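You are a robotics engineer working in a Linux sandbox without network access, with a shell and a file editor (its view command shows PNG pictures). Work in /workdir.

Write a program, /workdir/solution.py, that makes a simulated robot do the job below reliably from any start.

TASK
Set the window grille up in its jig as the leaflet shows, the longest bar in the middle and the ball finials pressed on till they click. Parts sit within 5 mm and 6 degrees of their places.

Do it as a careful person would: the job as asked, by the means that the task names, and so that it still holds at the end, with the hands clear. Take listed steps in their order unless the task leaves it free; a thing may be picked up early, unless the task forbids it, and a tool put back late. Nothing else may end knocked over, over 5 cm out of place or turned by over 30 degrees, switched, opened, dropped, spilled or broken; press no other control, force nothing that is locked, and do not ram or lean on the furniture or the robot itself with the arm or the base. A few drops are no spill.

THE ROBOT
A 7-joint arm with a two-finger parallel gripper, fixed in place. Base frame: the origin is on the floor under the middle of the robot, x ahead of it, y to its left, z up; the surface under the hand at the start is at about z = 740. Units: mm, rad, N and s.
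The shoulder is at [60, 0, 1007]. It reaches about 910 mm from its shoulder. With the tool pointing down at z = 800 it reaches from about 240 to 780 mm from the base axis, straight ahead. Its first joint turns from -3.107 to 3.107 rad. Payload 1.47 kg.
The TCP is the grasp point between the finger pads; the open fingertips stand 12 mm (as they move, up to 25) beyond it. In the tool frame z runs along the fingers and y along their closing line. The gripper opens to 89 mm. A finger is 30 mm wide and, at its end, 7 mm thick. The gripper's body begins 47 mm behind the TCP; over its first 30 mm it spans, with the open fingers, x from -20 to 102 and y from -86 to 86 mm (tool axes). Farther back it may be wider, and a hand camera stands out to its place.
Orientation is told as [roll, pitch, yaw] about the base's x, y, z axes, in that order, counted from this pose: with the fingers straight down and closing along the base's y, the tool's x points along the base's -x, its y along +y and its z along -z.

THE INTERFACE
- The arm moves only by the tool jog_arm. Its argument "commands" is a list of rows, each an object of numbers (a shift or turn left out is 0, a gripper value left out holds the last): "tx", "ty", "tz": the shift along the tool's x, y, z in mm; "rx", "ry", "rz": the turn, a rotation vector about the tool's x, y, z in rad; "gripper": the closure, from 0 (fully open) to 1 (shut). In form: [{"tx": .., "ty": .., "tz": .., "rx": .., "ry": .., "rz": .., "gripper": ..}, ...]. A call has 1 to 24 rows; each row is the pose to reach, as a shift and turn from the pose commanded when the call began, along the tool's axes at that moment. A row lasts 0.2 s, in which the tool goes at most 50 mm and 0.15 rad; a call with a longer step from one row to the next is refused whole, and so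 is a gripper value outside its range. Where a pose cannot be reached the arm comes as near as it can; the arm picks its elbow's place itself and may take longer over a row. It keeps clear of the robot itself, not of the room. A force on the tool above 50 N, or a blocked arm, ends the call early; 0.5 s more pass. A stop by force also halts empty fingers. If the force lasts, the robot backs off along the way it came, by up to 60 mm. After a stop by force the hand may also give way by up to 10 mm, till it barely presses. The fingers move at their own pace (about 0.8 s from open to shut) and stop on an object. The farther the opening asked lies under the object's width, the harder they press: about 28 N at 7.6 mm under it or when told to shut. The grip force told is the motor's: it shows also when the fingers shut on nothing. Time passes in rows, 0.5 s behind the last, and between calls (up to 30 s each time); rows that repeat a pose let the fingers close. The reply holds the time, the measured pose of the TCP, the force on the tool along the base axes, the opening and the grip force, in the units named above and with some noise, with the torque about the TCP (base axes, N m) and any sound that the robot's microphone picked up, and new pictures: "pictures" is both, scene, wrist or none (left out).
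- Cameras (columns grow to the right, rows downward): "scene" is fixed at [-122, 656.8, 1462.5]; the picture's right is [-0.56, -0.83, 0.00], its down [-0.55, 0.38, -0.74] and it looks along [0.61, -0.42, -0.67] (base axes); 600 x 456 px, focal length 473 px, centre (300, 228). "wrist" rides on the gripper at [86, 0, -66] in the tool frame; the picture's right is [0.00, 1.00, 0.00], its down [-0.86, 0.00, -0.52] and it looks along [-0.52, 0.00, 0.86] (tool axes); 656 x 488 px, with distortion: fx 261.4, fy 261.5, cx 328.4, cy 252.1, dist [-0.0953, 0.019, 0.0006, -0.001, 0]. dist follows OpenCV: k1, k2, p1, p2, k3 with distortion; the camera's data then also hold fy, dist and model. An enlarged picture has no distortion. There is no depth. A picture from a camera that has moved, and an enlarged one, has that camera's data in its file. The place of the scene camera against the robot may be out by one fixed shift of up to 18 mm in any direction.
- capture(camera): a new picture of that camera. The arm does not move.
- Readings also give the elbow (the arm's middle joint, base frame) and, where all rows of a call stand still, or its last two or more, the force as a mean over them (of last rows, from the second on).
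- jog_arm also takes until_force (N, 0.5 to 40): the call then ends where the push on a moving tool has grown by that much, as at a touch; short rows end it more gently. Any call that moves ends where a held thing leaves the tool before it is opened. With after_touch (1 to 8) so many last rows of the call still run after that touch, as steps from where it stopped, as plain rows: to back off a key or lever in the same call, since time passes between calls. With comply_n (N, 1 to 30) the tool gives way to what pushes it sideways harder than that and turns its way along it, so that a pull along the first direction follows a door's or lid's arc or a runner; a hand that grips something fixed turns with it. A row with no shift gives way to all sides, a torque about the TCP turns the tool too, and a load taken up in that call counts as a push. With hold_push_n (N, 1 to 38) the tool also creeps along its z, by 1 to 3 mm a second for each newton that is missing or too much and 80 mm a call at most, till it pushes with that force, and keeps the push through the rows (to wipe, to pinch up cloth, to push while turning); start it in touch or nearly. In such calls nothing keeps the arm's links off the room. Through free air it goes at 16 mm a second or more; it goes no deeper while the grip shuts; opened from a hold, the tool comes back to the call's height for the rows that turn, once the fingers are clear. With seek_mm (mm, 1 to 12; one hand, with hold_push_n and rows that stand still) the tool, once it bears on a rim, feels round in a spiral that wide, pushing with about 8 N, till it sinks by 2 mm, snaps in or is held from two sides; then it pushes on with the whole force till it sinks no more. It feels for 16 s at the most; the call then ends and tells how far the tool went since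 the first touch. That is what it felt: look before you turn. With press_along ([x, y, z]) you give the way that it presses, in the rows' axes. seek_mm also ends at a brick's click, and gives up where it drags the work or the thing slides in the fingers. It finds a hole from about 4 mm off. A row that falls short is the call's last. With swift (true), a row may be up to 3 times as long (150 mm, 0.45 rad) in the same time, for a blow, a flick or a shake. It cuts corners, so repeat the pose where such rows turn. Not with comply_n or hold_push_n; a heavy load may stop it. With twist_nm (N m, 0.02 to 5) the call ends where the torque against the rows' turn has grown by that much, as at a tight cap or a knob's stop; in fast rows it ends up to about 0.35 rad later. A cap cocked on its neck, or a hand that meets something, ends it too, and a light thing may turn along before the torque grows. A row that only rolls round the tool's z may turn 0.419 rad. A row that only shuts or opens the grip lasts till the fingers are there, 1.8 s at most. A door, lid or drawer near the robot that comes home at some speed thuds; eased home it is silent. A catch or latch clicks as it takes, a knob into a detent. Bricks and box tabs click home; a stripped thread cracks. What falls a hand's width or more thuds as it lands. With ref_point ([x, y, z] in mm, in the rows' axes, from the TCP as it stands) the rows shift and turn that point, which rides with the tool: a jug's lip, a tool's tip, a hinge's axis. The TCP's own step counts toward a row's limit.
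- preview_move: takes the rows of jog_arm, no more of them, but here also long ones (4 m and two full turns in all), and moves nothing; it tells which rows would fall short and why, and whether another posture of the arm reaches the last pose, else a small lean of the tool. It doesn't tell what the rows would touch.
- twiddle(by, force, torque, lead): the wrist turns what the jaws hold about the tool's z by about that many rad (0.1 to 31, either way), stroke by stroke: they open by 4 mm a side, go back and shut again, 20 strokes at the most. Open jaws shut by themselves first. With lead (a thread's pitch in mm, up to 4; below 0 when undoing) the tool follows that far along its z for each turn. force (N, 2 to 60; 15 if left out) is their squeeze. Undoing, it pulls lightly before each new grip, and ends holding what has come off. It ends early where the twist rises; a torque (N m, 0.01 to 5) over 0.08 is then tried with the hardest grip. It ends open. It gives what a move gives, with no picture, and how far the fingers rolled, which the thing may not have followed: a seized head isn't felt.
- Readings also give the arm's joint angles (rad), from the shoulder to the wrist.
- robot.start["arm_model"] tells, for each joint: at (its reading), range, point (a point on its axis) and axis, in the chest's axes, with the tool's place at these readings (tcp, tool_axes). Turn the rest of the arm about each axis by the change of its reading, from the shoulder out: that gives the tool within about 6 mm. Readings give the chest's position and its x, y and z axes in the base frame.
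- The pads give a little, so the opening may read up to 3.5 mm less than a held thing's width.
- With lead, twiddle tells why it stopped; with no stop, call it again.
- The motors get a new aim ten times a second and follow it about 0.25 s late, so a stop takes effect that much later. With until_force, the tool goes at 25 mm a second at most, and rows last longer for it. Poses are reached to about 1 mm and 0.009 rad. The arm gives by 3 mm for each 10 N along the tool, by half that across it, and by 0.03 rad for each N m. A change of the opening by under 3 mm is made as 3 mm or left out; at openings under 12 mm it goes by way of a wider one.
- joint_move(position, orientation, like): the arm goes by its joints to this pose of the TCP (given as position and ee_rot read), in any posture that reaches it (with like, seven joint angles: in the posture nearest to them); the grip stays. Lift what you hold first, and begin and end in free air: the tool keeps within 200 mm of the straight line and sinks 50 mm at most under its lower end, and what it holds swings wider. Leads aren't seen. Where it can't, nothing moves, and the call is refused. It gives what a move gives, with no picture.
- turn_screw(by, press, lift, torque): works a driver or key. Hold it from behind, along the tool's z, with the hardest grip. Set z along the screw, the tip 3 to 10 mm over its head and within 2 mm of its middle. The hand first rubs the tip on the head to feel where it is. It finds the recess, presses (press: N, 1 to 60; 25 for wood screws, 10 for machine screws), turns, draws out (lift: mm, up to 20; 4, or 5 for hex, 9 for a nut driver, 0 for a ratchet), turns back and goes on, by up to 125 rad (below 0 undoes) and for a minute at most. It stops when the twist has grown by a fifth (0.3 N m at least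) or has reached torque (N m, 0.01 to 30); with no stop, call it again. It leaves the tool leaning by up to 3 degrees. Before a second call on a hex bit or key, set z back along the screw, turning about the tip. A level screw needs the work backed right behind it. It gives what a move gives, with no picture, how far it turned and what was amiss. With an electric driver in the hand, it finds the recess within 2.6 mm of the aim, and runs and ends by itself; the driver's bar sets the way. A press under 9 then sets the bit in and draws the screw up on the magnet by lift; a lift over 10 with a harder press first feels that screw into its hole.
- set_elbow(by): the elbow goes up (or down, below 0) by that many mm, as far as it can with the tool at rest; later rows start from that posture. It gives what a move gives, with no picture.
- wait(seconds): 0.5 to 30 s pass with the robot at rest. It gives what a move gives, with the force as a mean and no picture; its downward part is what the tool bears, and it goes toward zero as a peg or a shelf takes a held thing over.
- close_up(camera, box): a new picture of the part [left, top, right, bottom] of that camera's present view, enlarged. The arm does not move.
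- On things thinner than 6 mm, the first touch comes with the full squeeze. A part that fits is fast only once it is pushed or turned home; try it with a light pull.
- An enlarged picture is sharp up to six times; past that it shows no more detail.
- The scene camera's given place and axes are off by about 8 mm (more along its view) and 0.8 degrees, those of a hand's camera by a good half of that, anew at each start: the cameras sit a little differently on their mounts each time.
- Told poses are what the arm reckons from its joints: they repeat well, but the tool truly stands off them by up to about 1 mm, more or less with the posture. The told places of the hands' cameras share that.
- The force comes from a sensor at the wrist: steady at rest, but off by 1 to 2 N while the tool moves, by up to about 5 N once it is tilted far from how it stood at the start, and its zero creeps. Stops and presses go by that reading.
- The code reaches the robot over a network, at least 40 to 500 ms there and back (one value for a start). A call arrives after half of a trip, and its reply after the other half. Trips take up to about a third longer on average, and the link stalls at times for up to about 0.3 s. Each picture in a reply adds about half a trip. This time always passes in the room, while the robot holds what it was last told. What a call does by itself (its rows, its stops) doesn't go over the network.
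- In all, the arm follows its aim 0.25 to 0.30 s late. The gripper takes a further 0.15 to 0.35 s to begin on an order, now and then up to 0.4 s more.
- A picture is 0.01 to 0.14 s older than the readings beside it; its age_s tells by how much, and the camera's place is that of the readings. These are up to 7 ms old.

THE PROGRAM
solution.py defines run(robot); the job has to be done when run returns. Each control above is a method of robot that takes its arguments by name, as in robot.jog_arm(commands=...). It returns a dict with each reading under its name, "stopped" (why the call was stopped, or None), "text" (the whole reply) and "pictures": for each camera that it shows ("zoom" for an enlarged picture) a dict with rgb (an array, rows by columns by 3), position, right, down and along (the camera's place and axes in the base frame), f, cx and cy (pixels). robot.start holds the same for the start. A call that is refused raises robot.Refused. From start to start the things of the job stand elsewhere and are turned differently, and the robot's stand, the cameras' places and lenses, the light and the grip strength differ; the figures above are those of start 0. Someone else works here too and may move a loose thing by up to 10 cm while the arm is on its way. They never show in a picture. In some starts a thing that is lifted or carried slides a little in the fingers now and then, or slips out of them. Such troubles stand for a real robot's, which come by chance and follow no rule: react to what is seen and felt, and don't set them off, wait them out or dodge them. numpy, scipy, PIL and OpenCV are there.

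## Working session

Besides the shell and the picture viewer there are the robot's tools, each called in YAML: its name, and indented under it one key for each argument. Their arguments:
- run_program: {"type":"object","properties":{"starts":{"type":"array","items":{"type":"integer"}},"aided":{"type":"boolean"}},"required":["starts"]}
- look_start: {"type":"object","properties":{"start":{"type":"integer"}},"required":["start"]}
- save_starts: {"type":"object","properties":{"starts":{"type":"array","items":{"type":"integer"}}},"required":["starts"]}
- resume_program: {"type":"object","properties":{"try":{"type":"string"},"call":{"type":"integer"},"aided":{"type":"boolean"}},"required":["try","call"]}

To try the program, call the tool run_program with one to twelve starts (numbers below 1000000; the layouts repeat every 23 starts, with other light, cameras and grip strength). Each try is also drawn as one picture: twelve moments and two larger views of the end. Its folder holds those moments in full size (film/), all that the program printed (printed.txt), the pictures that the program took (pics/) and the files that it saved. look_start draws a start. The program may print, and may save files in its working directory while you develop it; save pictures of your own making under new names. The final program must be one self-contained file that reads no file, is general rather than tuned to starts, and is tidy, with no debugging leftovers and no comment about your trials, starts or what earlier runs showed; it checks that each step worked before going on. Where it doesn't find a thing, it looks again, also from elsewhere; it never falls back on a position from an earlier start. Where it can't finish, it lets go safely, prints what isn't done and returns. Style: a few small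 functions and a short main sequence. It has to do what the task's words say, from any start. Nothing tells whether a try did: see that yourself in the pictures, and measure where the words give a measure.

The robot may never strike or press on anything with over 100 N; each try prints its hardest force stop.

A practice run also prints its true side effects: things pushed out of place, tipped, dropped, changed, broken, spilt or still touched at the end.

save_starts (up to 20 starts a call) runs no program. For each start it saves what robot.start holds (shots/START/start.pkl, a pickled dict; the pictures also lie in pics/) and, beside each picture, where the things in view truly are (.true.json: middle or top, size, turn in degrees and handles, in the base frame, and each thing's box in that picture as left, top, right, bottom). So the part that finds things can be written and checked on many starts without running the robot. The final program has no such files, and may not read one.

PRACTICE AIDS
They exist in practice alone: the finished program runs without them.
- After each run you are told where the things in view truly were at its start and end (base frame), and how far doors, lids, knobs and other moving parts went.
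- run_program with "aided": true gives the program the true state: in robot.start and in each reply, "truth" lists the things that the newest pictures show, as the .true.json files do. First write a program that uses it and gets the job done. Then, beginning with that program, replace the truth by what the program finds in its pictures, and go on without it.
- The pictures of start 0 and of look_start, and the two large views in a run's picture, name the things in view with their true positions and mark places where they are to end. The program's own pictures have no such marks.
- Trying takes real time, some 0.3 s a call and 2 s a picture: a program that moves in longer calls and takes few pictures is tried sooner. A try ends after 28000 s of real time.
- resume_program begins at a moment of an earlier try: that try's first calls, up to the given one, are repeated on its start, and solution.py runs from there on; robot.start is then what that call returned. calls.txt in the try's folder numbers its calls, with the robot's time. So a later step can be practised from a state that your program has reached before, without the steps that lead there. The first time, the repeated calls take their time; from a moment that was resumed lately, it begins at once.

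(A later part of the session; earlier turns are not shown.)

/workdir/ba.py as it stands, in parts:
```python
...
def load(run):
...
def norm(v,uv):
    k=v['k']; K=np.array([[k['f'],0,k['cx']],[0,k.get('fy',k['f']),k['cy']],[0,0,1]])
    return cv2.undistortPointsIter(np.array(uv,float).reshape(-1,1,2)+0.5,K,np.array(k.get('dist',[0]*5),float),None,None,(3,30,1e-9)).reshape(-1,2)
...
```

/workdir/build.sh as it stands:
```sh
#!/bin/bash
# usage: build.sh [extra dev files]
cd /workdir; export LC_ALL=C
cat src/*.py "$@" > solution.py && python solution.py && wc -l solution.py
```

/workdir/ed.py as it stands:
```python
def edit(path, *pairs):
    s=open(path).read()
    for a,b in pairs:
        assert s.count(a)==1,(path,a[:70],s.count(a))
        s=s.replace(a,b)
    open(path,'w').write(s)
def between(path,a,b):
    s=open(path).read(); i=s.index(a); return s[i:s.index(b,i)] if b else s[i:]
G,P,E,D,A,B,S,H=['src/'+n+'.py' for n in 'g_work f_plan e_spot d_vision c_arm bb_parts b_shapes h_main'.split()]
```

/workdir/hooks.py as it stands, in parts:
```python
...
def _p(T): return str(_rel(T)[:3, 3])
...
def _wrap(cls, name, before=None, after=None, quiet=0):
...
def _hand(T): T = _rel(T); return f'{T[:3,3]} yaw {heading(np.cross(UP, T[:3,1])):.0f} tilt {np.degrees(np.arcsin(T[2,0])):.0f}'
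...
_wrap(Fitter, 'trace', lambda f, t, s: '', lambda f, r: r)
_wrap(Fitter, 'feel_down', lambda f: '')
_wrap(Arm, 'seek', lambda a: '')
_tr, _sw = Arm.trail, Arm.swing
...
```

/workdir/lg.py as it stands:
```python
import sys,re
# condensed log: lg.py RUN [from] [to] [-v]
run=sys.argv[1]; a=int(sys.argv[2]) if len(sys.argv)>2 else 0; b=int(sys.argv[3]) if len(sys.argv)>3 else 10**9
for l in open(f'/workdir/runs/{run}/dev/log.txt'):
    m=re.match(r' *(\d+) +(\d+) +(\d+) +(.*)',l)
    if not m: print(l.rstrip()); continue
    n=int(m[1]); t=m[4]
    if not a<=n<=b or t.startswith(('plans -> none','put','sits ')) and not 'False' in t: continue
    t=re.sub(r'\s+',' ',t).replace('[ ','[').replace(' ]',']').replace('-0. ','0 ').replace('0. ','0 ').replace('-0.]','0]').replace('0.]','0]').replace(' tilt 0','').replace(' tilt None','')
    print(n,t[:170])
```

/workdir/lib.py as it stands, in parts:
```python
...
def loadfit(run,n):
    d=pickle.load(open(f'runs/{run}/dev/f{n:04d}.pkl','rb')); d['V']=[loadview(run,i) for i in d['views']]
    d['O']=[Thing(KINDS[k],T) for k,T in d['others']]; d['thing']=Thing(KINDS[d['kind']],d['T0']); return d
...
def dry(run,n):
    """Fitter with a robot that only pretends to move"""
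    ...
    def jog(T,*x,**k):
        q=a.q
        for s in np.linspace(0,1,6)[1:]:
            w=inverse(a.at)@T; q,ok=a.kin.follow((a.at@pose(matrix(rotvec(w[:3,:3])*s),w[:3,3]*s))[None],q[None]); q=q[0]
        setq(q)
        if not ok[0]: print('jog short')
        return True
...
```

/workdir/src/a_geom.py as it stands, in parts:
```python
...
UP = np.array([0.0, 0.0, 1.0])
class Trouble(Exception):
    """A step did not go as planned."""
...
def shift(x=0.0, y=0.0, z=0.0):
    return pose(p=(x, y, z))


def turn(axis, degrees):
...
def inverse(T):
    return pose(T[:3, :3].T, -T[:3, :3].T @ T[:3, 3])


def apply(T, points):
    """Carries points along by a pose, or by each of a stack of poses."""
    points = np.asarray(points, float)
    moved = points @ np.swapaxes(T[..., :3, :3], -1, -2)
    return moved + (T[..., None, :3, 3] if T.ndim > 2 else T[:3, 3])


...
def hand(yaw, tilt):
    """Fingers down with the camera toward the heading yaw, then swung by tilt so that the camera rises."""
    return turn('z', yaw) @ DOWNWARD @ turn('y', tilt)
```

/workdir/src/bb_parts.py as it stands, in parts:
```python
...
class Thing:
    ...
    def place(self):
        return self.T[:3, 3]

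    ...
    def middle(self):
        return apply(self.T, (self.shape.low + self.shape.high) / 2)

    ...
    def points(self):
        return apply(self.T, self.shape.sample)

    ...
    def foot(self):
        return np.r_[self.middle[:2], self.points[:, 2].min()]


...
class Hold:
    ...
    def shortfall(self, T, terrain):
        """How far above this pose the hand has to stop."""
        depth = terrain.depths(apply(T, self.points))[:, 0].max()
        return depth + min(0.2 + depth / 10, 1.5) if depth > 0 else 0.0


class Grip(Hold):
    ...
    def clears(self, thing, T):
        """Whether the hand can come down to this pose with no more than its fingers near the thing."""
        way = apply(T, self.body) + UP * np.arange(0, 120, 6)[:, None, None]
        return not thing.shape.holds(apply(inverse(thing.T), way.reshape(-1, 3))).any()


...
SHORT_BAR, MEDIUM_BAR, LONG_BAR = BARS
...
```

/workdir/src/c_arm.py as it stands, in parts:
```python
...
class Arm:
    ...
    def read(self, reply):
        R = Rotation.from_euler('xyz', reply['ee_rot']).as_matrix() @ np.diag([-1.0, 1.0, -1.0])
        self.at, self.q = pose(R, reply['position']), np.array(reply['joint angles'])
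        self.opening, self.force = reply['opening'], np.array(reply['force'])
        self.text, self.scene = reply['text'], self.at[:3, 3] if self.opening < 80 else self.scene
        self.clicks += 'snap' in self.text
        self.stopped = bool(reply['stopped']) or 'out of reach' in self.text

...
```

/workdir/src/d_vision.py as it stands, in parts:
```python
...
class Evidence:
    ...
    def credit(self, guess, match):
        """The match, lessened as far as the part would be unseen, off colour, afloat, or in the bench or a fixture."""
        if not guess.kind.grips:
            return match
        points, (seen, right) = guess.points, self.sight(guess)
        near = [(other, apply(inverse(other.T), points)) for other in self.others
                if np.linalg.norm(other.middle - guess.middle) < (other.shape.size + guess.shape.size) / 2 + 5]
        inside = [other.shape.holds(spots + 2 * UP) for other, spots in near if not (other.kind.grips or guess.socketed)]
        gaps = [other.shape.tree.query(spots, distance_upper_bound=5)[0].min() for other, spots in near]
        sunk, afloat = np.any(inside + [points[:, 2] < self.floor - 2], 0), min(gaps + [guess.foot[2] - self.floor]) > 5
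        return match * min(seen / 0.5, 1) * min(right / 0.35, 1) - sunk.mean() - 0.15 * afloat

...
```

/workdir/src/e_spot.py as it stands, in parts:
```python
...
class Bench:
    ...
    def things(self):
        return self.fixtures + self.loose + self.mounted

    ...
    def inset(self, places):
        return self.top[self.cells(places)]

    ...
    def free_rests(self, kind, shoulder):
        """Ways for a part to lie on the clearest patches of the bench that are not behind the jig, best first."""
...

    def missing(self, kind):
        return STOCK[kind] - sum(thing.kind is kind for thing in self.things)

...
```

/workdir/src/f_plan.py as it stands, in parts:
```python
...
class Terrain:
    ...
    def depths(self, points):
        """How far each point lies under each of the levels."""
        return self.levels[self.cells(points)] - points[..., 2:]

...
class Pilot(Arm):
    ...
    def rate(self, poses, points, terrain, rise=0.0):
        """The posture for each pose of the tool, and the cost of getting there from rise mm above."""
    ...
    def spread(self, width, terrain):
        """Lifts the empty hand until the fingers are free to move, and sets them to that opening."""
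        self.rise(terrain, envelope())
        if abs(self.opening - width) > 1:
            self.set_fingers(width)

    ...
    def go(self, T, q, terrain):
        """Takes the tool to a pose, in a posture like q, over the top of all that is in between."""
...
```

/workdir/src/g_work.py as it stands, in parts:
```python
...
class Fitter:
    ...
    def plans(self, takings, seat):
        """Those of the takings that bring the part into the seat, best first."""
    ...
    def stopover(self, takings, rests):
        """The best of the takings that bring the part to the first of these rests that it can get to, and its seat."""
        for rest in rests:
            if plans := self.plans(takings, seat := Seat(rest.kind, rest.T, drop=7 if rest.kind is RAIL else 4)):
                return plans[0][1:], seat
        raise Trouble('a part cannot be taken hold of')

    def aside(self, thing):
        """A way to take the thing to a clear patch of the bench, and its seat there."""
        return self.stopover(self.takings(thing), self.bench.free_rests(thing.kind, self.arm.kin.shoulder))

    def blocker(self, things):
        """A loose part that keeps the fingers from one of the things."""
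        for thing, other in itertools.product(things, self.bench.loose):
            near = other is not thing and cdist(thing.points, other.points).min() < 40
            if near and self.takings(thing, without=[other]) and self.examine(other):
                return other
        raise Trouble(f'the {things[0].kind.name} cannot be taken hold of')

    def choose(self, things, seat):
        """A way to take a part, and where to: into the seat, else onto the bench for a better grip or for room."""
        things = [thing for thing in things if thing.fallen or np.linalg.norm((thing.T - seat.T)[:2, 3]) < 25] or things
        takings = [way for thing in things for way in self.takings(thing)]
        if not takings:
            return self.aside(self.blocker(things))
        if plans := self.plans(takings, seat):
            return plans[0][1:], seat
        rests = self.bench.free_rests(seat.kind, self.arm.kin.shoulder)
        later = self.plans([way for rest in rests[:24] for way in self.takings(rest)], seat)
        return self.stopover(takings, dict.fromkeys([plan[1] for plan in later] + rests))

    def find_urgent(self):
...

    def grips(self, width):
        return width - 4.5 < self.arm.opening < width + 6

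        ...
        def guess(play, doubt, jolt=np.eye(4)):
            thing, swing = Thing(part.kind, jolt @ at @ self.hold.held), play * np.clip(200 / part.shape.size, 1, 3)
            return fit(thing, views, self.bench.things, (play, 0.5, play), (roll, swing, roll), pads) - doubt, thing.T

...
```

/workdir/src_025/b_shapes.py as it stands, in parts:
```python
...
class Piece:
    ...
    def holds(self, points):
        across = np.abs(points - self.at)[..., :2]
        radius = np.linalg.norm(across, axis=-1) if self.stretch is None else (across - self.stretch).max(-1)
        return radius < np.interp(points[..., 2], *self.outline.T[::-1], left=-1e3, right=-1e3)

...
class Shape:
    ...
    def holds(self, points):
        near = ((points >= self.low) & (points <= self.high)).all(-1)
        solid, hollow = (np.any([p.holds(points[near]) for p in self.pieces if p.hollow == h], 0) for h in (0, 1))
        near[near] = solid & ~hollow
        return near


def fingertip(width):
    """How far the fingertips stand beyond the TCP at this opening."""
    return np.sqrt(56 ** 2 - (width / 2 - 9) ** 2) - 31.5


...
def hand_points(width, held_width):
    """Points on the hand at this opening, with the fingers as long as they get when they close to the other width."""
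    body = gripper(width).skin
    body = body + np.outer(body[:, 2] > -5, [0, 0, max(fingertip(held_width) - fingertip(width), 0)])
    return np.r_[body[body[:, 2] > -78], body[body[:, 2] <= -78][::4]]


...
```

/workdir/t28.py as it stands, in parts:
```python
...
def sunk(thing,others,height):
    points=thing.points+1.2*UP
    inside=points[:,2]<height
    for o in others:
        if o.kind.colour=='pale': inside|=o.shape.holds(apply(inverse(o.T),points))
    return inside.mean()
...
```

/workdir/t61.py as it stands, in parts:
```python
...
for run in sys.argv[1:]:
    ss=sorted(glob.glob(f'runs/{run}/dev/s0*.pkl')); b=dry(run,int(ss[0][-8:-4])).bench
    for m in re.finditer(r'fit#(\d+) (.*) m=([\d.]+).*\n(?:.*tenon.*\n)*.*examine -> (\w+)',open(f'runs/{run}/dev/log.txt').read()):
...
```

```bash
cd /workdir && python - <<'EOF'
from ed import *
edit(D,('''        inside = [other.shape.holds(spots + 2 * UP) for other, spots in near if not (other.kind.grips or guess.socketed)]
''','''        inside = [other.shape.holds(spots + 2 * UP) for other, spots in near if not other.kind.grips]
'''),("        sunk, afloat = np.any(inside + [points[:, 2] < self.floor - 2], 0), min(gaps + [guess.foot[2] - self.floor]) > 5\n        return match * min(seen / 0.5, 1) * min(right / 0.35, 1) - sunk.mean() - 0.15 * afloat",
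"        sunk = 0 if guess.socketed else np.any(inside + [points[:, 2] < self.floor - 2], 0).mean()\n        afloat = min(gaps + [guess.foot[2] - self.floor]) > 5\n        return match * min(seen / 0.5, 1) * min(right / 0.35, 1) - sunk - 0.15 * afloat"))
open('dev.cfg','w').write("dict(survey=14, recover=10, maxdrops=3, seed=5, drop={25: dict(bar=0.8), 26: dict(ring=0.6, finial=0.5), 29: dict(rail=0.5, sleeve=0.6)})")
EOF
awk 'length>120' src/*.py; ./build.sh hooks.py; rm -rf runs/*/pics; cp -r src src_029
```

```text
1911 solution.py
```

run_program:
  starts: [25,26,29,17,18]

```text
start 25: the program ran to its end; ended at 4389 s after 2395 calls; force stops 0; side effects: none; picture: runs/029_start25/film.png
truly, at the start (base frame, mm): punched rail middle [443.0, -383.0, 766.0], turned -88.0 degrees; punched rail middle [497.0, -380.0, 766.0], turned -91.0 degrees; punched rail middle [552.0, -381.0, 766.0], turned -92.0 degrees; short square bar middle [555.0, 179.0, 844.0], turned -90.0 degrees; medium square bar middle [555.0, 323.0, 857.0], turned -90.0 degrees; long square bar middle [555.0, 371.0, 869.0], turned -90.0 degrees; medium square bar middle [555.0, 275.0, 857.0], turned -90.0 degrees; short square bar middle [555.0, 227.0, 844.0], turned -90.0 degrees; knuckled sleeve middle [396.0, 207.0, 770.0], turned -97.0 degrees; knuckled sleeve middle [419.0, 312.0, 770.0], turned -104.0 degrees; knuckled sleeve middle [258.0, 197.0, 770.0], turned 114.0 degrees; scroll ring middle [516.0, 105.0, 763.0], turned -114.0 degrees; scroll ring middle [552.0, 438.0, 763.0], turned 150.0 degrees; scroll ring middle [427.0, 279.0, 763.0], turned 98.0 degrees; scroll ring middle [251.0, -202.0, 763.0], turned -170.0 degrees; ball finial middle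 [291.0, -143.0, 750.0], turned -92.0 degrees
truly, at the end (base frame, mm): punched rail middle [443.0, -383.0, 766.0], turned -88.0 degrees; punched rail middle [497.0, -380.0, 766.0], turned -91.0 degrees; punched rail middle [460.0, -50.0, 788.0], turned -90.0 degrees; short square bar middle [460.0, -166.0, 844.0], turned 90.0 degrees; medium square bar middle [555.0, 323.0, 857.0], turned -90.0 degrees; long square bar middle [555.0, 371.0, 869.0], turned -90.0 degrees; medium square bar middle [600.0, 324.0, 745.0], turned -73.0 degrees; short square bar middle [460.0, 66.0, 844.0], turned 180.0 degrees; knuckled sleeve middle [396.0, 207.0, 770.0], turned -97.0 degrees; knuckled sleeve middle [419.0, 312.0, 770.0], turned -104.0 degrees; knuckled sleeve middle [258.0, 197.0, 770.0], turned 114.0 degrees; scroll ring middle [516.0, 105.0, 763.0], turned -114.0 degrees; scroll ring middle [552.0, 438.0, 763.0], turned 150.0 degrees; scroll ring middle [427.0, 279.0, 763.0], turned 98.0 degrees; scroll ring middle [251.0, -202.0, 763.0], turned -170.0 degrees; ball finial middle [291.0, -143.0, 750.0], turned -92.0 degrees
Trying again: dropped for a test.
Trying again: dropped for a test.
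Trying again: the medium bar cannot be taken hold of.
Trying again: the medium bar cannot be taken hold of.
Trying again: the medium bar cannot be taken hold of.
Trying again: the medium bar cannot be taken hold of.
Trying again: the medium bar cannot be taken hold of.
Trying again: the medium bar cannot be taken hold of.
Trying again: the medium bar cannot be taken hold of.
Trying again: the medium bar cannot be taken hold of.
Trying again: the medium bar cannot be taken hold of.

start 26: the program ran to its end; ended at 4098 s after 2349 calls; force stops 0; side effects: none; picture: runs/029_start26/film.png
truly, at the start (base frame, mm): punched rail middle [764.0, 14.0, 766.0], turned -45.0 degrees; punched rail middle [802.0, 51.0, 766.0], turned -46.0 degrees; punched rail middle [841.0, 92.0, 766.0], turned -45.0 degrees; short square bar middle [443.0, 484.0, 844.0], turned -45.0 degrees; medium square bar middle [341.0, 586.0, 857.0], turned -45.0 degrees; long square bar middle [307.0, 619.0, 869.0], turned -45.0 degrees; medium square bar middle [375.0, 552.0, 857.0], turned -45.0 degrees; short square bar middle [409.0, 518.0, 844.0], turned -45.0 degrees; knuckled sleeve middle [147.0, 375.0, 770.0], turned -56.0 degrees; knuckled sleeve middle [635.0, 408.0, 770.0], turned -159.0 degrees; knuckled sleeve middle [390.0, 328.0, 770.0], turned 44.0 degrees; scroll ring middle [140.0, 557.0, 763.0], turned -116.0 degrees; scroll ring middle [396.0, 238.0, 763.0], turned -62.0 degrees; scroll ring middle [242.0, 317.0, 763.0], turned 50.0 degrees; scroll ring middle [382.0, 122.0, 763.0], turned 152.0 degrees; ball finial middle [458.0, 184.0, 750.0], turned 149.0 degrees
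truly, at the end (base frame, mm): punched rail middle [538.0, 255.0, 856.0], turned 135.0 degrees; punched rail middle [539.0, 255.0, 910.0], turned 135.0 degrees; punched rail middle [537.0, 254.0, 788.0], turned 135.0 degrees; short square bar middle [620.0, 173.0, 845.0], turned -135.0 degrees; medium square bar middle [497.0, 296.0, 857.0], turned -135.0 degrees; long square bar middle [538.0, 255.0, 869.0], turned -45.0 degrees; medium square bar middle [579.0, 214.0, 857.0], turned -135.0 degrees; short square bar middle [456.0, 337.0, 844.0], turned -135.0 degrees; knuckled sleeve middle [620.0, 173.0, 822.0], turned 158.0 degrees; knuckled sleeve middle [538.0, 255.0, 822.0], turned -57.0 degrees; knuckled sleeve middle [455.0, 337.0, 822.0], turned -44.0 degrees; scroll ring middle [600.0, 193.0, 883.0], turned 135.0 degrees; scroll ring middle [518.0, 275.0, 883.0], turned -46.0 degrees; scroll ring middle [558.0, 235.0, 883.0], turned -45.0 degrees; scroll ring middle [477.0, 316.0, 883.0], turned -45.0 degrees; ball finial middle [497.0, 296.0, 966.0], turned 75.0 degrees
Trying again: dropped for a test.
Trying again: dropped for a test.
Trying again: dropped for a test.
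Trying again: a move was cut short.
Trying again: a move was cut short.
Trying again: a move was cut short.
Trying again: a move was cut short.

start 29: the program ran to its end; ended at 4038 s after 2318 calls; force stops 0; side effects: none; picture: runs/029_start29/film.png
truly, at the start (base frame, mm): punched rail middle [440.0, -481.0, 766.0], turned -90.0 degrees; punched rail middle [505.0, -480.0, 766.0], turned -90.0 degrees; punched rail middle [558.0, -483.0, 766.0], turned -84.0 degrees; short square bar middle [555.0, 79.0, 844.0], turned -90.0 degrees; medium square bar middle [555.0, 223.0, 857.0], turned -90.0 degrees; long square bar middle [555.0, 271.0, 869.0], turned -90.0 degrees; medium square bar middle [555.0, 175.0, 857.0], turned -90.0 degrees; short square bar middle [555.0, 127.0, 844.0], turned -90.0 degrees; knuckled sleeve middle [627.0, -12.0, 770.0], turned 55.0 degrees; knuckled sleeve middle [367.0, -114.0, 770.0], turned 73.0 degrees; knuckled sleeve middle [566.0, -244.0, 770.0], turned 86.0 degrees; scroll ring middle [396.0, 101.0, 763.0], turned -179.0 degrees; scroll ring middle [282.0, -166.0, 763.0], turned 33.0 degrees; scroll ring middle [378.0, -52.0, 748.0], turned -98.0 degrees; scroll ring middle [308.0, -97.0, 763.0], turned -51.0 degrees; ball finial middle [387.0, -209.0, 750.0], turned -97.0 degrees
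truly, at the end (base frame, mm): punched rail middle [460.0, -150.0, 788.0], turned -90.0 degrees; punched rail middle [460.0, -151.0, 910.0], turned -90.0 degrees; punched rail middle [460.0, -150.0, 856.0], turned 90.0 degrees; short square bar middle [460.0, -34.0, 844.0], turned -90.0 degrees; medium square bar middle [460.0, -92.0, 857.0], turned 180.0 degrees; long square bar middle [460.0, -150.0, 869.0], turned -90.0 degrees; medium square bar middle [460.0, -209.0, 857.0], turned 179.0 degrees; short square bar middle [460.0, -266.0, 845.0], turned 0.0 degrees; knuckled sleeve middle [460.0, -267.0, 822.0], turned 41.0 degrees; knuckled sleeve middle [461.0, -150.0, 822.0], turned 162.0 degrees; knuckled sleeve middle [460.0, -34.0, 822.0], turned -112.0 degrees; scroll ring middle [459.0, -237.0, 883.0], turned 89.0 degrees; scroll ring middle [460.0, -120.0, 883.0], turned 90.0 degrees; scroll ring middle [460.0, -63.0, 883.0], turned -90.0 degrees; scroll ring middle [461.0, -180.0, 883.0], turned 90.0 degrees; ball finial middle [460.0, -209.0, 966.0], turned -68.0 degrees
Trying again: the short bar has slipped out.
Trying again: dropped for a test.
Trying again: dropped for a test.
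Trying again: dropped for a test.
Trying again: a move was cut short.
Trying again: the rail has slipped out.

start 17: the program ran to its end; ended at 2430 s after 1429 calls; force stops 0; side effects: none; picture: runs/029_start17/film.png
truly, at the start (base frame, mm): punched rail middle [500.0, -380.0, 766.0], turned -90.0 degrees; punched rail middle [555.0, -380.0, 766.0], turned -90.0 degrees; punched rail middle [610.0, -380.0, 766.0], turned -90.0 degrees; short square bar middle [605.0, 179.0, 844.0], turned -90.0 degrees; medium square bar middle [605.0, 323.0, 857.0], turned -90.0 degrees; long square bar middle [605.0, 371.0, 869.0], turned -90.0 degrees; medium square bar middle [605.0, 275.0, 857.0], turned -90.0 degrees; short square bar middle [605.0, 227.0, 844.0], turned -90.0 degrees; knuckled sleeve middle [446.0, 173.0, 770.0], turned -128.0 degrees; knuckled sleeve middle [670.0, 153.0, 770.0], turned -129.0 degrees; knuckled sleeve middle [396.0, 20.0, 770.0], turned 129.0 degrees; scroll ring middle [455.0, 388.0, 763.0], turned -49.0 degrees; scroll ring middle [649.0, 67.0, 763.0], turned -4.0 degrees; scroll ring middle [583.0, -155.0, 748.0], turned 61.0 degrees; scroll ring middle [431.0, 443.0, 763.0], turned -21.0 degrees; ball finial middle [664.0, -93.0, 750.0], turned -179.0 degrees
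truly, at the end (base frame, mm): punched rail middle [510.0, -50.0, 788.0], turned -90.0 degrees; punched rail middle [511.0, -49.0, 910.0], turned -90.0 degrees; punched rail middle [510.0, -50.0, 856.0], turned 90.0 degrees; short square bar middle [510.0, 66.0, 845.0], turned -90.0 degrees; medium square bar middle [510.0, 8.0, 857.0], turned -178.0 degrees; long square bar middle [510.0, -50.0, 870.0], turned -90.0 degrees; medium square bar middle [510.0, -108.0, 857.0], turned -180.0 degrees; short square bar middle [510.0, -166.0, 845.0], turned 180.0 degrees; knuckled sleeve middle [510.0, -167.0, 822.0], turned 118.0 degrees; knuckled sleeve middle [511.0, 66.0, 822.0], turned -40.0 degrees; knuckled sleeve middle [510.0, -50.0, 822.0], turned 60.0 degrees; scroll ring middle [509.0, -78.0, 883.0], turned -90.0 degrees; scroll ring middle [509.0, -136.0, 883.0], turned -90.0 degrees; scroll ring middle [512.0, 37.0, 883.0], turned 90.0 degrees; scroll ring middle [513.0, -20.0, 883.0], turned 91.0 degrees; ball finial middle [510.0, -166.0, 941.0], turned -75.0 degrees
Trying again: the finial is not where it was.
Trying again: the fingers do not get round the finial.

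start 18: the program ran to its end; ended at 3402 s after 1837 calls; force stops 0; side effects: none; picture: runs/029_start18/film.png
truly, at the start (base frame, mm): punched rail middle [511.0, -478.0, 766.0], turned -93.0 degrees; punched rail middle [555.0, -480.0, 766.0], turned -90.0 degrees; punched rail middle [595.0, -479.0, 766.0], turned -90.0 degrees; short square bar middle [605.0, 79.0, 844.0], turned -90.0 degrees; medium square bar middle [605.0, 223.0, 857.0], turned -90.0 degrees; long square bar middle [605.0, 271.0, 869.0], turned -90.0 degrees; medium square bar middle [605.0, 175.0, 857.0], turned -90.0 degrees; short square bar middle [605.0, 127.0, 844.0], turned -90.0 degrees; knuckled sleeve middle [717.0, -71.0, 770.0], turned -92.0 degrees; knuckled sleeve middle [374.0, -226.0, 770.0], turned 4.0 degrees; knuckled sleeve middle [322.0, 46.0, 770.0], turned 73.0 degrees; scroll ring middle [439.0, 109.0, 763.0], turned -27.0 degrees; scroll ring middle [601.0, -19.0, 763.0], turned 24.0 degrees; scroll ring middle [553.0, 293.0, 763.0], turned 122.0 degrees; scroll ring middle [305.0, -97.0, 763.0], turned 102.0 degrees; ball finial middle [425.0, -145.0, 750.0], turned 141.0 degrees
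truly, at the end (base frame, mm): punched rail middle [510.0, -150.0, 788.0], turned -90.0 degrees; punched rail middle [510.0, -151.0, 856.0], turned 90.0 degrees; punched rail middle [510.0, -151.0, 910.0], turned 90.0 degrees; short square bar middle [510.0, -266.0, 845.0], turned 180.0 degrees; medium square bar middle [510.0, -93.0, 857.0], turned 180.0 degrees; long square bar middle [510.0, -150.0, 870.0], turned -90.0 degrees; medium square bar middle [510.0, -209.0, 857.0], turned 180.0 degrees; short square bar middle [510.0, -34.0, 845.0], turned 0.0 degrees; knuckled sleeve middle [510.0, -35.0, 822.0], turned -142.0 degrees; knuckled sleeve middle [511.0, -150.0, 822.0], turned -143.0 degrees; knuckled sleeve middle [510.0, -267.0, 822.0], turned -12.0 degrees; scroll ring middle [511.0, -181.0, 883.0], turned -91.0 degrees; scroll ring middle [511.0, -237.0, 883.0], turned -90.0 degrees; scroll ring middle [509.0, -65.0, 883.0], turned 90.0 degrees; scroll ring middle [510.0, -122.0, 883.0], turned -91.0 degrees; ball finial middle [510.0, -267.0, 941.0], turned 59.0 degrees
Trying again: a move was cut short.
Trying again: the ring has slipped out.
Trying again: the finial has slipped out.
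Trying again: a move was cut short.
Trying again: a move was cut short.
```

```bash
cd /workdir && python an.py 029 | sed 's/hold#\([0-9]*\) m=[0-9/]*/h\1/g; s/op=[0-9.]*//g' ; for r in runs/029*; do echo $r snaps $(grep -c snap $r/dev/log.txt); done
```

```text
## 029_start17
442 short bar h40 d=[-2. -0.2 0.4] r=[0.3 1.7 -0.]   | 652 sleeve h81 d=[-3.3 -0.1 -0.9] r=[0.1 0.8 -0.2]   | 805 ring h108 d=[-0.5 -0.9 -5.2] r=[-1. -0. -0.2]  | 813 ring h109 d=[1.2 -0.2 4.3] r=[-0.6 0. 0.6]   | 1137 TROUBLE in take the finial is not where it was | 1151 reject fit#169 finial m=0.14 d=[0. -0.  | 1165 survey | 1237 TROUBLE in take the fingers do not get round the finial | 1285 finial h176 d=[-0.4 -1.6 -1.2] r=[-2.1 -4.4 0.8]  | 1377 finial h188 d=[0.7 -2.8 0.2] r=[-2.6 -0.3 1.7]   | 1429 end 617 MB t=2430 cpu=364
## 029_start18
620 sleeve ~ jog_arm row 6: the held thing le z 983.5 F [1.0, 1.0, -1.0] op 0.0 | 620 TROUBLE in put a move was cut short | 663 survey | 899 ring ~ jog_arm row 3: the held thing le z 866.7 F [0.7, 1.4, -1.0] op 0.0 | 901 TROUBLE in take the ring has slipped out | 931 survey | 1173 finial ~ jog_arm row 3: the held thing le z 838.6 F [1.7, 1.7, 0.0] op 0.0 | 1175 TROUBLE in take the finial has slipped out | 1190 survey | 1375 finial ~ joint_move the held thing left the z 840.3 F [2.1, 1.6, 0.4] op 0.0 | 1375 TROUBLE in put a move was cut short | 1404 survey | 1686 finial ~ joint_move the held thing left the z 851.4 F [1.7, 2.4, 0.3] op 0.0 | 1686 TROUBLE in put a move was cut short | 1690 survey | 1837 end 620 MB t=3402 cpu=465
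## 029_start25
432 DROP short bar way [186.9 -99.8 232.9] | 433 short bar ~ jog_arm None heard: thud z 976.1 F [0.2, -0.6, 0.0] op 35.1 | 435 TROUBLE in put dropped for a test | 550 survey | 741 DROP medium bar way [295.1 -103.8 257.9] | 742 medium bar ~ jog_arm None heard: thud z 1000.3 F [0.6, -0.2, -0.3] op 35.1 | 744 TROUBLE in put dropped for a test | 839 survey | 942 TROUBLE in blocker the medium bar cannot be taken hold of | 1077 TROUBLE in blocker the medium bar cannot be taken hold of | 1331 TROUBLE in blocker the medium bar cannot be taken hold of | 1469 TROUBLE in blocker the medium bar cannot be taken hold of | 1608 TROUBLE in blocker the medium bar cannot be taken hold of | 1864 TROUBLE in blocker the medium bar cannot be taken hold of | 2001 TROUBLE in blocker the medium bar cannot be taken hold of | 2140 TROUBLE in blocker the medium bar cannot be taken hold of | 2395 TROUBLE in blocker the medium bar cannot be taken hold of | 2395 STOP recover | 2395 end 658 MB t=4389 cpu=883
## 029_start26
364 find_urgent -> [('rail', '[-329.6 -99.9 24.8]')] | 412 rail sits -> False | 821 ring h111 d=[3. -0. 3.3] r=[-0.1 -0. 0.2]   | 852 DROP ring way [214.4 110.7 125.3] | 855 TROUBLE in put dropped for a test | 899 survey | 978 DROP ring lift [93.8 109.6 123.8] | 981 TROUBLE in put dropped for a test | 1027 survey | 1104 DROP ring lift [5. 200.6 122.] | 1107 TROUBLE in put dropped for a test | 1219 survey | 1295 ring ~ jog_arm row 14: the held thing l z 844.0 F [-0.1, 0.4, 0.6] op 15.5 | 1295 TROUBLE in put a move was cut short | 1299 survey | 1395 ring h144 d=[-2.5 0. 5.] r=[0. 5.4 0.]   | 1441 ring h149 d=[-2.1 0.6 5.1] r=[0.1 0. -0.1]   | 1601 ring ~ jog_arm row 16: the held thing l z 967.6 F [-0.8, 0.7, 1.3] op 0.0 | 1601 TROUBLE in put a move was cut short | 1618 survey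 | 1737 ring ~ jog_arm row 10: the held thing l z 865.2 F [-1.0, 0.2, 1.1] op 0.0 | 1737 TROUBLE in put a move was cut short | 1741 survey | 1824 ring h185 d=[-2.4 0.2 4.4] r=[0.4 0. -0.4]   | 2006 finial ~ jog_arm row 7: the held thing le heard: thud z 1003.1 F [-0.8, 0.5, 0.8] op 0. | 2006 TROUBLE in put a move was cut short | 2024 survey | 2349 end 664 MB t=4097 cpu=695
## 029_start29
411 short bar ~ jog_arm row 3: the held thing le z 975.1 F [-1.0, -0.4, -0.1] op 0.0 | 413 TROUBLE in take the short bar has slipped out | 509 survey | 765 DROP sleeve lift [-92. -112.9 136.2] | 768 TROUBLE in put dropped for a test | 854 survey | 1013 DROP sleeve way [-110.3 -100.9 99.4] | 1014 sleeve ~ jog_arm None heard: thud z 840.1 F [-1.5, -0.1, 0.8] op 46.0 | 1016 TROUBLE in put dropped for a test | 1089 survey | 1160 find_urgent -> [('sleeve', '[-79.9 -67.2 10.7]')] | 1180 DROP sleeve way [-97.5 -71. 178.] | 1181 sleeve ~ jog_arm None heard: thud z 918.4 F [-0.8, -0.5, 0.4] op 46.0 | 1183 TROUBLE in put dropped for a test | 1263 survey | 1348 sleeve ~ jog_arm row 5: the held thing le z 841.8 F [-1.4, -1.1, 0.7] op 0.0 | 1348 TROUBLE in put a move was cut short | 1493 survey | 1619 rail ~ jog_arm row 2: the held thing le z 834.1 F [-1.1, -1.9, 2.0] op 0.0 | 1621 TROUBLE in take the rail has slipped out | 1679 survey | 2318 end 656 MB t=4037 cpu=705
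runs/029_start17 snaps 5
runs/029_start18 snaps 5
runs/029_start25 snaps 0
runs/029_start26 snaps 5
runs/029_start29 snaps 5
```

```bash
cd /workdir && python lg.py 029_start25 835 945 | cut -c1-140; cat > t62.py <<'EOF'
from lib import *
import re
run='029_start25'
ss=sorted(glob.glob(f'runs/{run}/dev/s0*.pkl')); f=dry(run,int(ss[-1][-8:-4])); b=f.bench
s=open(f'runs/{run}/dev/log.txt').read()
n=[int(m[1]) for m in re.finditer(r'fit#(\d+) tenon',s) if m.start()<s.index('TROUBLE in blocker')][-3:]
print(n)
for k in n: d=loadfit(run,k); print(k,d['m'],d['T'][:3,3],d['T'][:3,2])
d=max((loadfit(run,k) for k in n[-2:]),key=lambda d:d['m'])
t=Thing(MEDIUM_BAR,d['T']); b.loose=[o for o in b.loose if not(o.kind is MEDIUM_BAR and abs(o.place[1]-275)<10)]+[t]
for o in b.things: print(o.kind.name,o.middle.round())
terrain=b.terrain((),[t]); parts=t.T@t.kind.spins
for grip in t.kind.grips:
    tools=parts@inverse(grip.held)
    for T in tools[(np.abs(tools[:,2,1])<0.3)&(tools[:,2,2]<-0.25)]:
        P=apply(T,grip.points); dep=terrain.depths(P)[:,0]; k=dep.argmax()
        if dep[k]<25: print(inverse(grip.held)[:3,3].round(),T[:3,2],round(grip.shortfall(T,terrain),1),P[k].round(),grip.clears(t,T),f.arm.rate([T],[grip.points],terrain,70)[1])
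pickle.dump(t.T,open('v/t62.pkl','wb'))
EOF
OMP_NUM_THREADS=1 python t62.py | cut -c1-150 | head -90
```

```text
839 credit 0.47 up 1.00
839 fit#79 sleeve m=0.45 d=[0 0 0] r=[0 0 0] 
839 examine -> True
839 survey 
897 best -> medium bar [600 324. 747.]
897 examine medium bar [477.1 -144.2 4.2]
908 credit 0.51 up 0.01
908 fit#80 medium bar m=0.57 d=[0 0 0] r=[0 0 0] 
925 fit#81 tenon m=0.46 d=[0.3 -0.5 0] r=[0 0 0] 
942 fit#82 tenon m=0.15 d=[-0.1 -4.4 0.8] r=[0 0 0] 
942 examine -> True
942 find_urgent -> []
942 blocker 
942 TROUBLE in blocker the medium bar cannot be taken hold of
942 recover 
945 review 250
945 examine ring [155.7 -56.1 21.]
[77, 81, 82]
77 0.45664248928398804 [555.42 322.67 959.98] [-0. -0.  1.]
81 0.4559270354790024 [603.84 426.88 745.74] [0.04 1.   0.01]
82 0.1504129579564348 [595.81 206.07 745.17] [-0.04 -1.   -0.01]
leaflet [ 731. -283.  875.]
jig [460. -51. 767.]
rail rack [ 505. -380.  752.]
ring cradle [340. 220. 751.]
peg board [ 340. -340.  750.]
bar rack [555. 275. 765.]
finial [ 291. -143.  751.]
finial [ 280. -231.  751.]
finial [ 388. -403.  751.]
finial [ 291. -389.  750.]
finial [ 248. -421.  751.]
rail [ 498. -380.  766.]
rail [ 443. -382.  767.]
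ring [516. 105. 763.]
ring [427. 278. 764.]
ring [ 251. -202.  763.]
ring [552. 438. 763.]
long bar [555. 371. 870.]
medium bar [555. 323. 857.]
sleeve [396. 206. 770.]
sleeve [258. 197. 770.]
sleeve [419. 312. 770.]
medium bar [600. 324. 745.]
rail [461. -50. 789.]
short bar [ 460. -166.  846.]
short bar [460.  66. 845.]
[ 11.   0. -20.] [-0.01 -0.49 -0.87] 16.3 [588. 408. 728.] True [inf]
[  9.   0. -18.] [-0.02 -0.64 -0.77] 20.5 [573. 431. 759.] True [inf]
[  8.   0. -17.] [-0.02 -0.76 -0.65] 26.2 [570. 432. 755.] True [inf]
[ -9.   0. -18.] [-0.02 -0.64 -0.77] 20.5 [573. 431. 759.] True [inf]
[-23.   0. -51.] [-0.02 -0.76 -0.65] 22.8 [592. 491. 721.] True [inf]
[-24.   0. -52.] [-0.02 -0.64 -0.77] 10.8 [569. 392. 778.] True [inf]
[-25.   0. -54.] [-0.01 -0.49 -0.87] 10.1 [569. 392. 778.] True [inf]
[-24.  -0. -52.] [-0.02 -0.64 -0.77] 10.8 [569. 392. 778.] True [inf]
[-23.  -0. -51.] [-0.02 -0.76 -0.65] 13.4 [571. 393. 775.] True [inf]
[-24.   0. -26.] [-0.02 -0.7  -0.71] 11.6 [593. 519. 732.] True [inf]
[-24.   0. -31.] [-0.01 -0.34 -0.94] 1.8 [581. 400. 752.] True [inf]
[-24.  -0. -31.] [-0.01 -0.34 -0.94] 1.8 [581. 400. 752.] True [inf]
[-24.  -0. -26.] [-0.02 -0.7  -0.71] 1.5 [581. 396. 752.] True [inf]
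[ -24.    0. -124.] [ 0.02  0.35 -0.94] 13.3 [582. 300. 741.] True [inf]
[ -24.    0. -129.] [ 0.03  0.71 -0.7 ] 18.5 [567. 278. 770.] True [inf]
[ -24.   -0. -129.] [ 0.03  0.71 -0.7 ] 24.9 [582. 181. 730.] True [inf]
[ -24.   -0. -124.] [ 0.02  0.35 -0.94] 13.3 [582. 300. 741.] True [inf]
[ -24.    0. -154.] [ 0.02  0.35 -0.94] 14.2 [583. 268. 741.] True [inf]
[ -24.    0. -159.] [ 0.03  0.71 -0.7 ] 18.7 [566. 248. 770.] True [inf]
[ -24.    0. -159.] [ 0.03  0.71 -0.7 ] 25.0 [581. 152. 730.] True [inf]
[ -24.   -0. -154.] [ 0.02  0.35 -0.94] 14.2 [583. 268. 741.] True [inf]
```

```bash
cd /workdir && python lg.py 029_start17 785 1075 | grep -v "examine -> True\|trail\|loaded\|plans" | cut -c1-130 | head -75; python lg.py 029_start17 1215 1250 | cut -c1-130;  python lg.py 029_start26 375 440 | cut -c1-130
```

```text
790 fit#105 ring m=0.69 d=[-1.6 0.4 0.9] r=[0 -0.6 0.7] 
790 fit#106 ring m=0.63 d=[-0.8 0.7 0.2] r=[0 0 0.7] 
790 install ==== ring [-28. -0.3 142.]
790 take ring [434.7 50.9 56.] yaw -139 tilt -10
797 fit#107 ring m=0.70 d=[0.3 0.5 0.2] r=[0.1 -0.1 -0.2] 
805 hold#108 m=56/58/65/55/49/41/38 d=[-0.5 -0.9 -5.2] r=[-1. 0 -0.2] op=16.4 
805 take -> op 16.4 held [-0.3 -0.2 29.]
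813 hold#109 m=49/69/69/67/49/48/50 d=[1.2 -0.2 4.3] r=[-0.6 0 0.6] op=16.4 
816 hold#110 m=71/69/54/55/55/55/54 d=[-0.1 0 0.1] r=[-0.3 0 0.3] op=16.4 
816 fit#111 rail m=0.59 d=[0.1 -0.2 -0.2] r=[0 0 -0.1] 
818 lower [-27.4 1.4 175.2] yaw -179
820 lower -> True [-27.6 0.9 176.1] F [-0.6 1.6 2.8]
829 fit#112 ring m=0.69 d=[-1.1 0 1.] r=[0 -0.6 0.8] 
829 fit#113 ring m=0.64 d=[-0.1 0.3 0.2] r=[0 0 0.8] 
829 install ==== ring [29.8 -0.6 141.9]
829 take ring [492.2 75.5 58.] yaw -111 tilt -5
835 fit#114 ring m=0.76 d=[0.2 1.1 -0.6] r=[-0.3 0.1 -0.3] 
843 hold#115 m=65/65/64/63/63/39/38 d=[0.2 -1.5 0.3] r=[-0.7 0 0.6] op=16.1 
843 take -> op 16.1 held [0.3 -1.1 34.7]
851 hold#116 m=69/71/69/68/63/55/47 d=[0.5 0.1 0.1] r=[-0.5 0 0.3] op=16.1 
854 hold#117 m=70/71/72/68/58/57/47 d=[-0.1 0 -0.2] r=[-0.3 0 0.1] op=16.1 
854 fit#118 rail m=0.43 d=[-1.8 1.4 -0.4] r=[0 0 0] 
856 lower [33.7 -0.9 176.] yaw 1 tilt -5
858 lower -> True [33.7 -1.9 176.9] F [-0.3 1.1 3.]
870 fit#119 ring m=0.73 d=[3.3 -1.4 1.4] r=[0 -0.6 1.2] 
870 fit#120 ring m=0.70 d=[4.7 -0.9 0.3] r=[0 0 1.4] 
870 install ==== ring [89.2 0.9 141.5]
870 take ring [-104.4 -76.6 26.8] yaw -90 tilt -28
878 fit#121 ring m=0.62 d=[-0.4 1.1 0.9] r=[0.2 2.1 -0.2] 
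886 hold#122 m=80/79/79/79/28/27/26 d=[-0.3 -1.6 0.3] r=[0.2 -0.2 -0.1] op=45.8 
886 take -> op 45.8 held [4.9 -1.4 22.9]
895 hold#123 m=69/70/70/70/69/66/39 d=[-0.9 -0.1 -1.] r=[0 -0.1 0] op=45.8 
898 hold#124 m=59/59/59/58/57/38/26 d=[0.1 0.1 0.2] r=[0 0 0] op=45.8 
900 lower [541. 169.1 29.6] yaw -120 tilt 59
901 lower -> True [541.3 168.4 30.4] F [-0.8 -0.1 3.6]
904 examine ring [530.5 150.8 22.1]
918 credit 0.59 up 0.00
918 fit#125 ring m=0.48 d=[0 0 0] r=[0 0 0] 
918 take ring [532.1 151.2 55.5] yaw -29 tilt -0
923 fit#126 ring m=0.69 d=[-1.3 0.3 0.5] r=[-0.1 -0.1 -0.7] 
931 hold#127 m=68/73/43/63/55/54/41 d=[0.9 -1.7 -1.2] r=[-0.9 0 0.6] op=16.1 
931 take -> op 16.1 held [0.8 -1.1 33.6]
939 hold#128 m=66/71/72/67/66/68/50 d=[0.4 0.4 -0.6] r=[-0.3 0 0.4] op=16.1 
942 hold#129 m=65/65/66/66/63/64/63 d=[-0.1 -0.2 0.1] r=[-0.2 0 0.1] op=16.1 
942 fit#130 rail m=0.56 d=[-0.2 -0.5 0] r=[0 0 0.1] 
944 lower [87.7 -0.7 174.5] yaw 1 tilt -0
945 lower -> True [87.1 -1.7 175.3] F [-0.6 1.3 2.7]
956 fit#131 ring m=0.74 d=[2.6 -2.1 1.] r=[0 -0.5 0.5] 
956 fit#132 ring m=0.71 d=[3.6 -1.8 0.3] r=[0 0 0.6] 
956 install ==== rail [1.7 -0.3 168.9]
960 fit#133 ring m=0.71 d=[0 -0.4 1.4] r=[0 -0.7 0.6] 
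960 fit#134 ring m=0.63 d=[1.4 0 0.3] r=[0 0 0.6] 
963 fit#135 ring m=0.70 d=[0.7 -0.8 1.3] r=[0 -0.7 0.6] 
963 fit#136 ring m=0.64 d=[2. -0.4 0.3] r=[0 0 0.7] 
966 fit#137 ring m=0.73 d=[3.3 -1.1 1.6] r=[0 -0.7 1.2] 
966 fit#138 ring m=0.68 d=[4.9 -0.6 0.4] r=[0 0 1.3] 
969 fit#139 ring m=0.74 d=[2.8 -2.2 1.] r=[0 -0.6 0.5] 
969 fit#140 ring m=0.72 d=[3.7 -1.8 0.2] r=[0 0 0.6] 
969 take rail [-360.7 -44.1 42.1] yaw -180 tilt -5
975 fit#141 rail m=0.69 d=[0.5 -0.2 -0.1] r=[0.3 0 0] 
983 hold#142 m=71/70/71/71/70/39/24 d=[0 -0.4 -0.3] r=[0 0.1 -0.4] op=22.0 
983 take -> op 22.0 held [-29.2 -0.5 19.4]
989 hold#143 m=67/67/68/67/66/36/32 d=[0 -0.2 -0.2] r=[0 0 0] op=22.0 
992 hold#144 m=66/67/67/66/65/37/32 d=[0.1 0.1 -0.1] r=[0 0 0] op=22.0 
994 lower [-29.2 0.5 185.1] yaw 180 tilt -6
996 lower -> True [-29.1 0.4 185.9] F [-0.2 -0.4 1.2]
1004 fit#145 rail m=0.67 d=[0.3 0.5 0.8] r=[0 0.3 0.2] 
1004 fit#146 rail m=0.63 d=[0.7 0.6 0.1] r=[0 0 0.1] 
1004 install ==== finial [-114.7 -0.2 206.7]
1004 take finial [-28.4 -157.9 27.1] yaw 161 tilt 49
1010 fit#147 finial m=0.62 d=[1. -1.1 0.1] r=[0 0 -0.8] 
1018 hold#148 m=70/71/70/70/69/67/36 d=[0.1 -0.8 0.3] r=[-1.1 0.3 0.7] op=22.0 
1018 take -> op 22.0 held [-7.8 -0.6 20.1]
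1025 hold#149 m=62/62/62/62/19/26/27 d=[0.8 -0.5 0.4] r=[0.2 0.8 -0.1] op=22.0 
1028 hold#150 m=56/56/56/56/20/29/27 d=[0.1 0.2 0] r=[0 0 0] op=22.0 
1217 best -> finial [434. -267. 747.]
1217 examine finial [-221.5 75.5 8.2]
1229 weigh moved [-2.2 -0.8 1.4] 60
1229 credit 0.46 up 0.16
1229 fit#171 finial m=0.39 d=[0 0 0] r=[0 0 0] 
1229 examine -> True
1229 find_urgent -> []
1229 plans -> 103 best 3.2 held [-3.9 0 19.3]
1229 take finial [-221.9 72.2 30.2] yaw 80 tilt 27
1234 fit#172 finial m=0.39 d=[-0.1 -0.7 0.3] r=[0 -0.1 -0.6] 
1237 ~ jog_arm row 13: F changed by as z 780.6 F [1.1, 1.4, 0.3] op 31.8
1237 TROUBLE in take the fingers do not get round the finial
1237 recover 
1240 review 250
1240 examine finial [-337.3 122. 32.9]
379 hold#32 m=63/63/63/63/30/29/16 d=[-0.5 -0.4 -0.5] r=[0 0.2 0] op=21.8 
379 take -> op 21.8 held [7.3 -0.2 24.9]
381 trail 5 rows 1.8s off 0.5 op 21.8
383 trail 41 rows 9.6s off 0.6 op 21.8
384 loaded swing 0.19 op 21.8
387 hold#33 m=60/64/61/61/37/22/19 d=[0.8 0.6 -0.1] r=[0 -0.1 0] op=21.8 
390 hold#34 m=60/58/58/58/57/20/18 d=[0 0.2 0] r=[0 0 0] op=21.8 
390 fit#35 jig m=0.34 d=[-1. -1.3 -0.5] r=[0 0 0.2] 
392 lower [-5.4 -0.4 74.2] yaw 180 tilt -30
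393 lower -> True [-6.4 -0.9 76.] F [0.6 0.7 2.1]
400 fit#36 rail m=0.53 d=[1.9 -0.9 3.] r=[-1.1 -0.2 0] 
406 fit#37 rail m=0.52 d=[2. -1.1 3.2] r=[-1.1 -0.4 -0.4] 
412 fit#38 rail m=0.51 d=[1.8 -1.2 3.3] r=[-1.1 -0.5 -0.5] 
412 sits -> False
412 trace 
412 examine rail [0 0 48.]
424 credit 0.54 up 1.00
424 fit#39 rail m=0.45 d=[0 0 -0.1] r=[0 0 0] 
424 examine -> True
424 trace -> True
424 plans -> 227 best -2.1 held [2. 0 23.7]
424 take rail [-4.2 -0.1 74.5] yaw 180 tilt -9
428 fit#40 rail m=0.60 d=[-0.7 0 -0.1] r=[0 0 0] 
436 hold#41 m=61/63/64/62/60/27/31 d=[-0.5 0.1 0.2] r=[0 0.7 0.1] op=21.8 
436 take -> op 21.8 held [1.7 0.3 24.3]
438 trail 1 rows 1.8s off 1.2 op 21.8
439 trail 1 rows 1.7s off 0.9 op 21.8
```

```bash
cd /workdir && python - <<'EOF'
from ed import *
edit(G,('''        things = [thing for thing in things if thing.fallen or np.linalg.norm((thing.T - seat.T)[:2, 3]) < 25] or things
        takings = [way for thing in things for way in self.takings(thing)]
        if not takings:
            return self.aside(self.blocker(things))
        if plans := self.plans(takings, seat):
            return plans[0][1:], seat
        rests = self.bench.free_rests(seat.kind, self.arm.kin.shoulder)
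        later = self.plans([way for rest in rests[:24] for way in self.takings(rest)], seat)
        return self.stopover(takings, dict.fromkeys([plan[1] for plan in later] + rests))
''','''        things = ([thing for thing in things if np.linalg.norm((thing.T - seat.T)[:2, 3]) < 25]
                  or [thing for thing in things if thing.fallen and self.setbacks < 6] or things)
        takings = [way for thing in things for way in self.takings(thing)]
        if plans := self.plans(takings, seat):
            return plans[0][1:], seat
        with contextlib.suppress(Trouble):
            return self.regrip(takings, seat) if takings else self.aside(self.blocker(things))
        self.drag(things[self.setbacks % len(things)])
        raise Trouble(f'the {seat.kind.name} could not be taken where it lay')
'''),
('''    def blocker(self, things):''','''    def regrip(self, takings, seat):
        """The best of the takings to set the part down so that another grip brings it into the seat, and where."""
        rests = self.bench.free_rests(seat.kind, self.arm.kin.shoulder)
        later = self.plans([way for rest in rests[:24] for way in self.takings(rest)], seat)
        return self.stopover(takings, dict.fromkeys([plan[1] for plan in later] + rests))

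    def blocker(self, things):'''),
('''    def grips(self, width):''','''    def drag(self, thing):
        """Draws a part toward the open with the shut fingertips pressed on its top."""
        arm, terrain, points = self.arm, self.bench.terrain(without=[thing]), thing.points
        ways = [apply(turn('z', yaw), [40, 0, 0]) for yaw in range(0, 360, 30)]
        way = min(ways, key=lambda way: self.bench.hindrance(thing, way, terrain) + arm.luck.uniform(0, 0.1))
        poses = [shift(*top) @ hand(yaw, tilt) @ shift(15 * np.sign(tilt), 0, -fingertip(0))
                 for top in points[points[:, 2] > points[:, 2].max() - 2][:12]
                 for yaw in range(0, 360, 30) for tilt in (-30, 0, 30)]
        shut = hand_points(0, 0)[::2]
        postures, costs = arm.rate(poses, [np.r_[shut, shut + way @ T[:3, :3]] for T in poses], terrain, 70)
        if np.isfinite(costs.min()) and not thing.socketed:
            T, terrain = poses[costs.argmin()], self.bench.terrain()
            arm.spread(0, terrain)
            arm.go(shift(z=20) @ T, postures[costs.argmin()], terrain)
            arm.jog(shift(z=-6) @ T, 20, until_force=5)
            arm.jog(shift(z=-2.5) @ arm.aim, 10)
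            arm.jog(shift(*way) @ arm.aim, 25, until_force=20)
            thing.T = shift(*way) @ thing.T

    def grips(self, width):'''))
edit(E,('''    def missing(self, kind):''','''    def hindrance(self, thing, way, terrain):
        """How near a thing comes to the others and to the bench's edge as it is shifted this way."""
        depths = terrain.depths(thing.points + 3 * UP + np.linspace(way / 4, way, 4)[:, None])
        return (depths > 0).mean((0, 1)) @ [5, 1, 1, 1, 1] + (self.inset(thing.middle + way) < 60)

    def missing(self, kind):'''))
edit('hooks.py',("_wrap(Fitter, 'feel_down', lambda f: '')","_wrap(Fitter, 'feel_down', lambda f: '')\n_wrap(Fitter, 'drag', lambda f, t: _p(t.T), lambda f, r: _hand(f.arm.at) + str(f.arm.force))"))
EOF
awk 'length>120' src/*.py
python - <<'EOF'
import os; os.environ['OMP_NUM_THREADS']='1'
from lib import *
for yaw,tilt in ((0,30),(0,-30)):
    T=hand(yaw,tilt)@shift(15*np.sign(tilt),0,-fingertip(0)); P=apply(T,hand_points(0,0)); print(P[P[:,2].argmin()])
run='029_start25'
ss=sorted(glob.glob(f'runs/{run}/dev/s0*.pkl')); print(ss[-1]); f=dry(run,int(ss[-1][-8:-4])); b=f.bench
t=Thing(MEDIUM_BAR,pickle.load(open('v/t62.pkl','rb'))); b.loose=[o for o in b.loose if not(o.kind is MEDIUM_BAR and abs(o.place[1]-275)<10)]+[t]
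t0=time.time(); p=t.place.copy(); f.drag(t); print(t.place-p,f.arm.at,time.time()-t0); print(len(f.takings(t)))
EOF
```

```text
[ 0.   -1.88  0.  ]
[ 0.   -5.62  0.  ]
runs/029_start25/dev/s0723.pkl
[ 34.64 -20.     0.  ] [[  0.     1.     0.   637.51]
 [  1.    -0.    -0.   236.85]
 [  0.    -0.    -1.   764.23]
 [  0.     0.     0.     1.  ]] 0.8064444065093994
22
```

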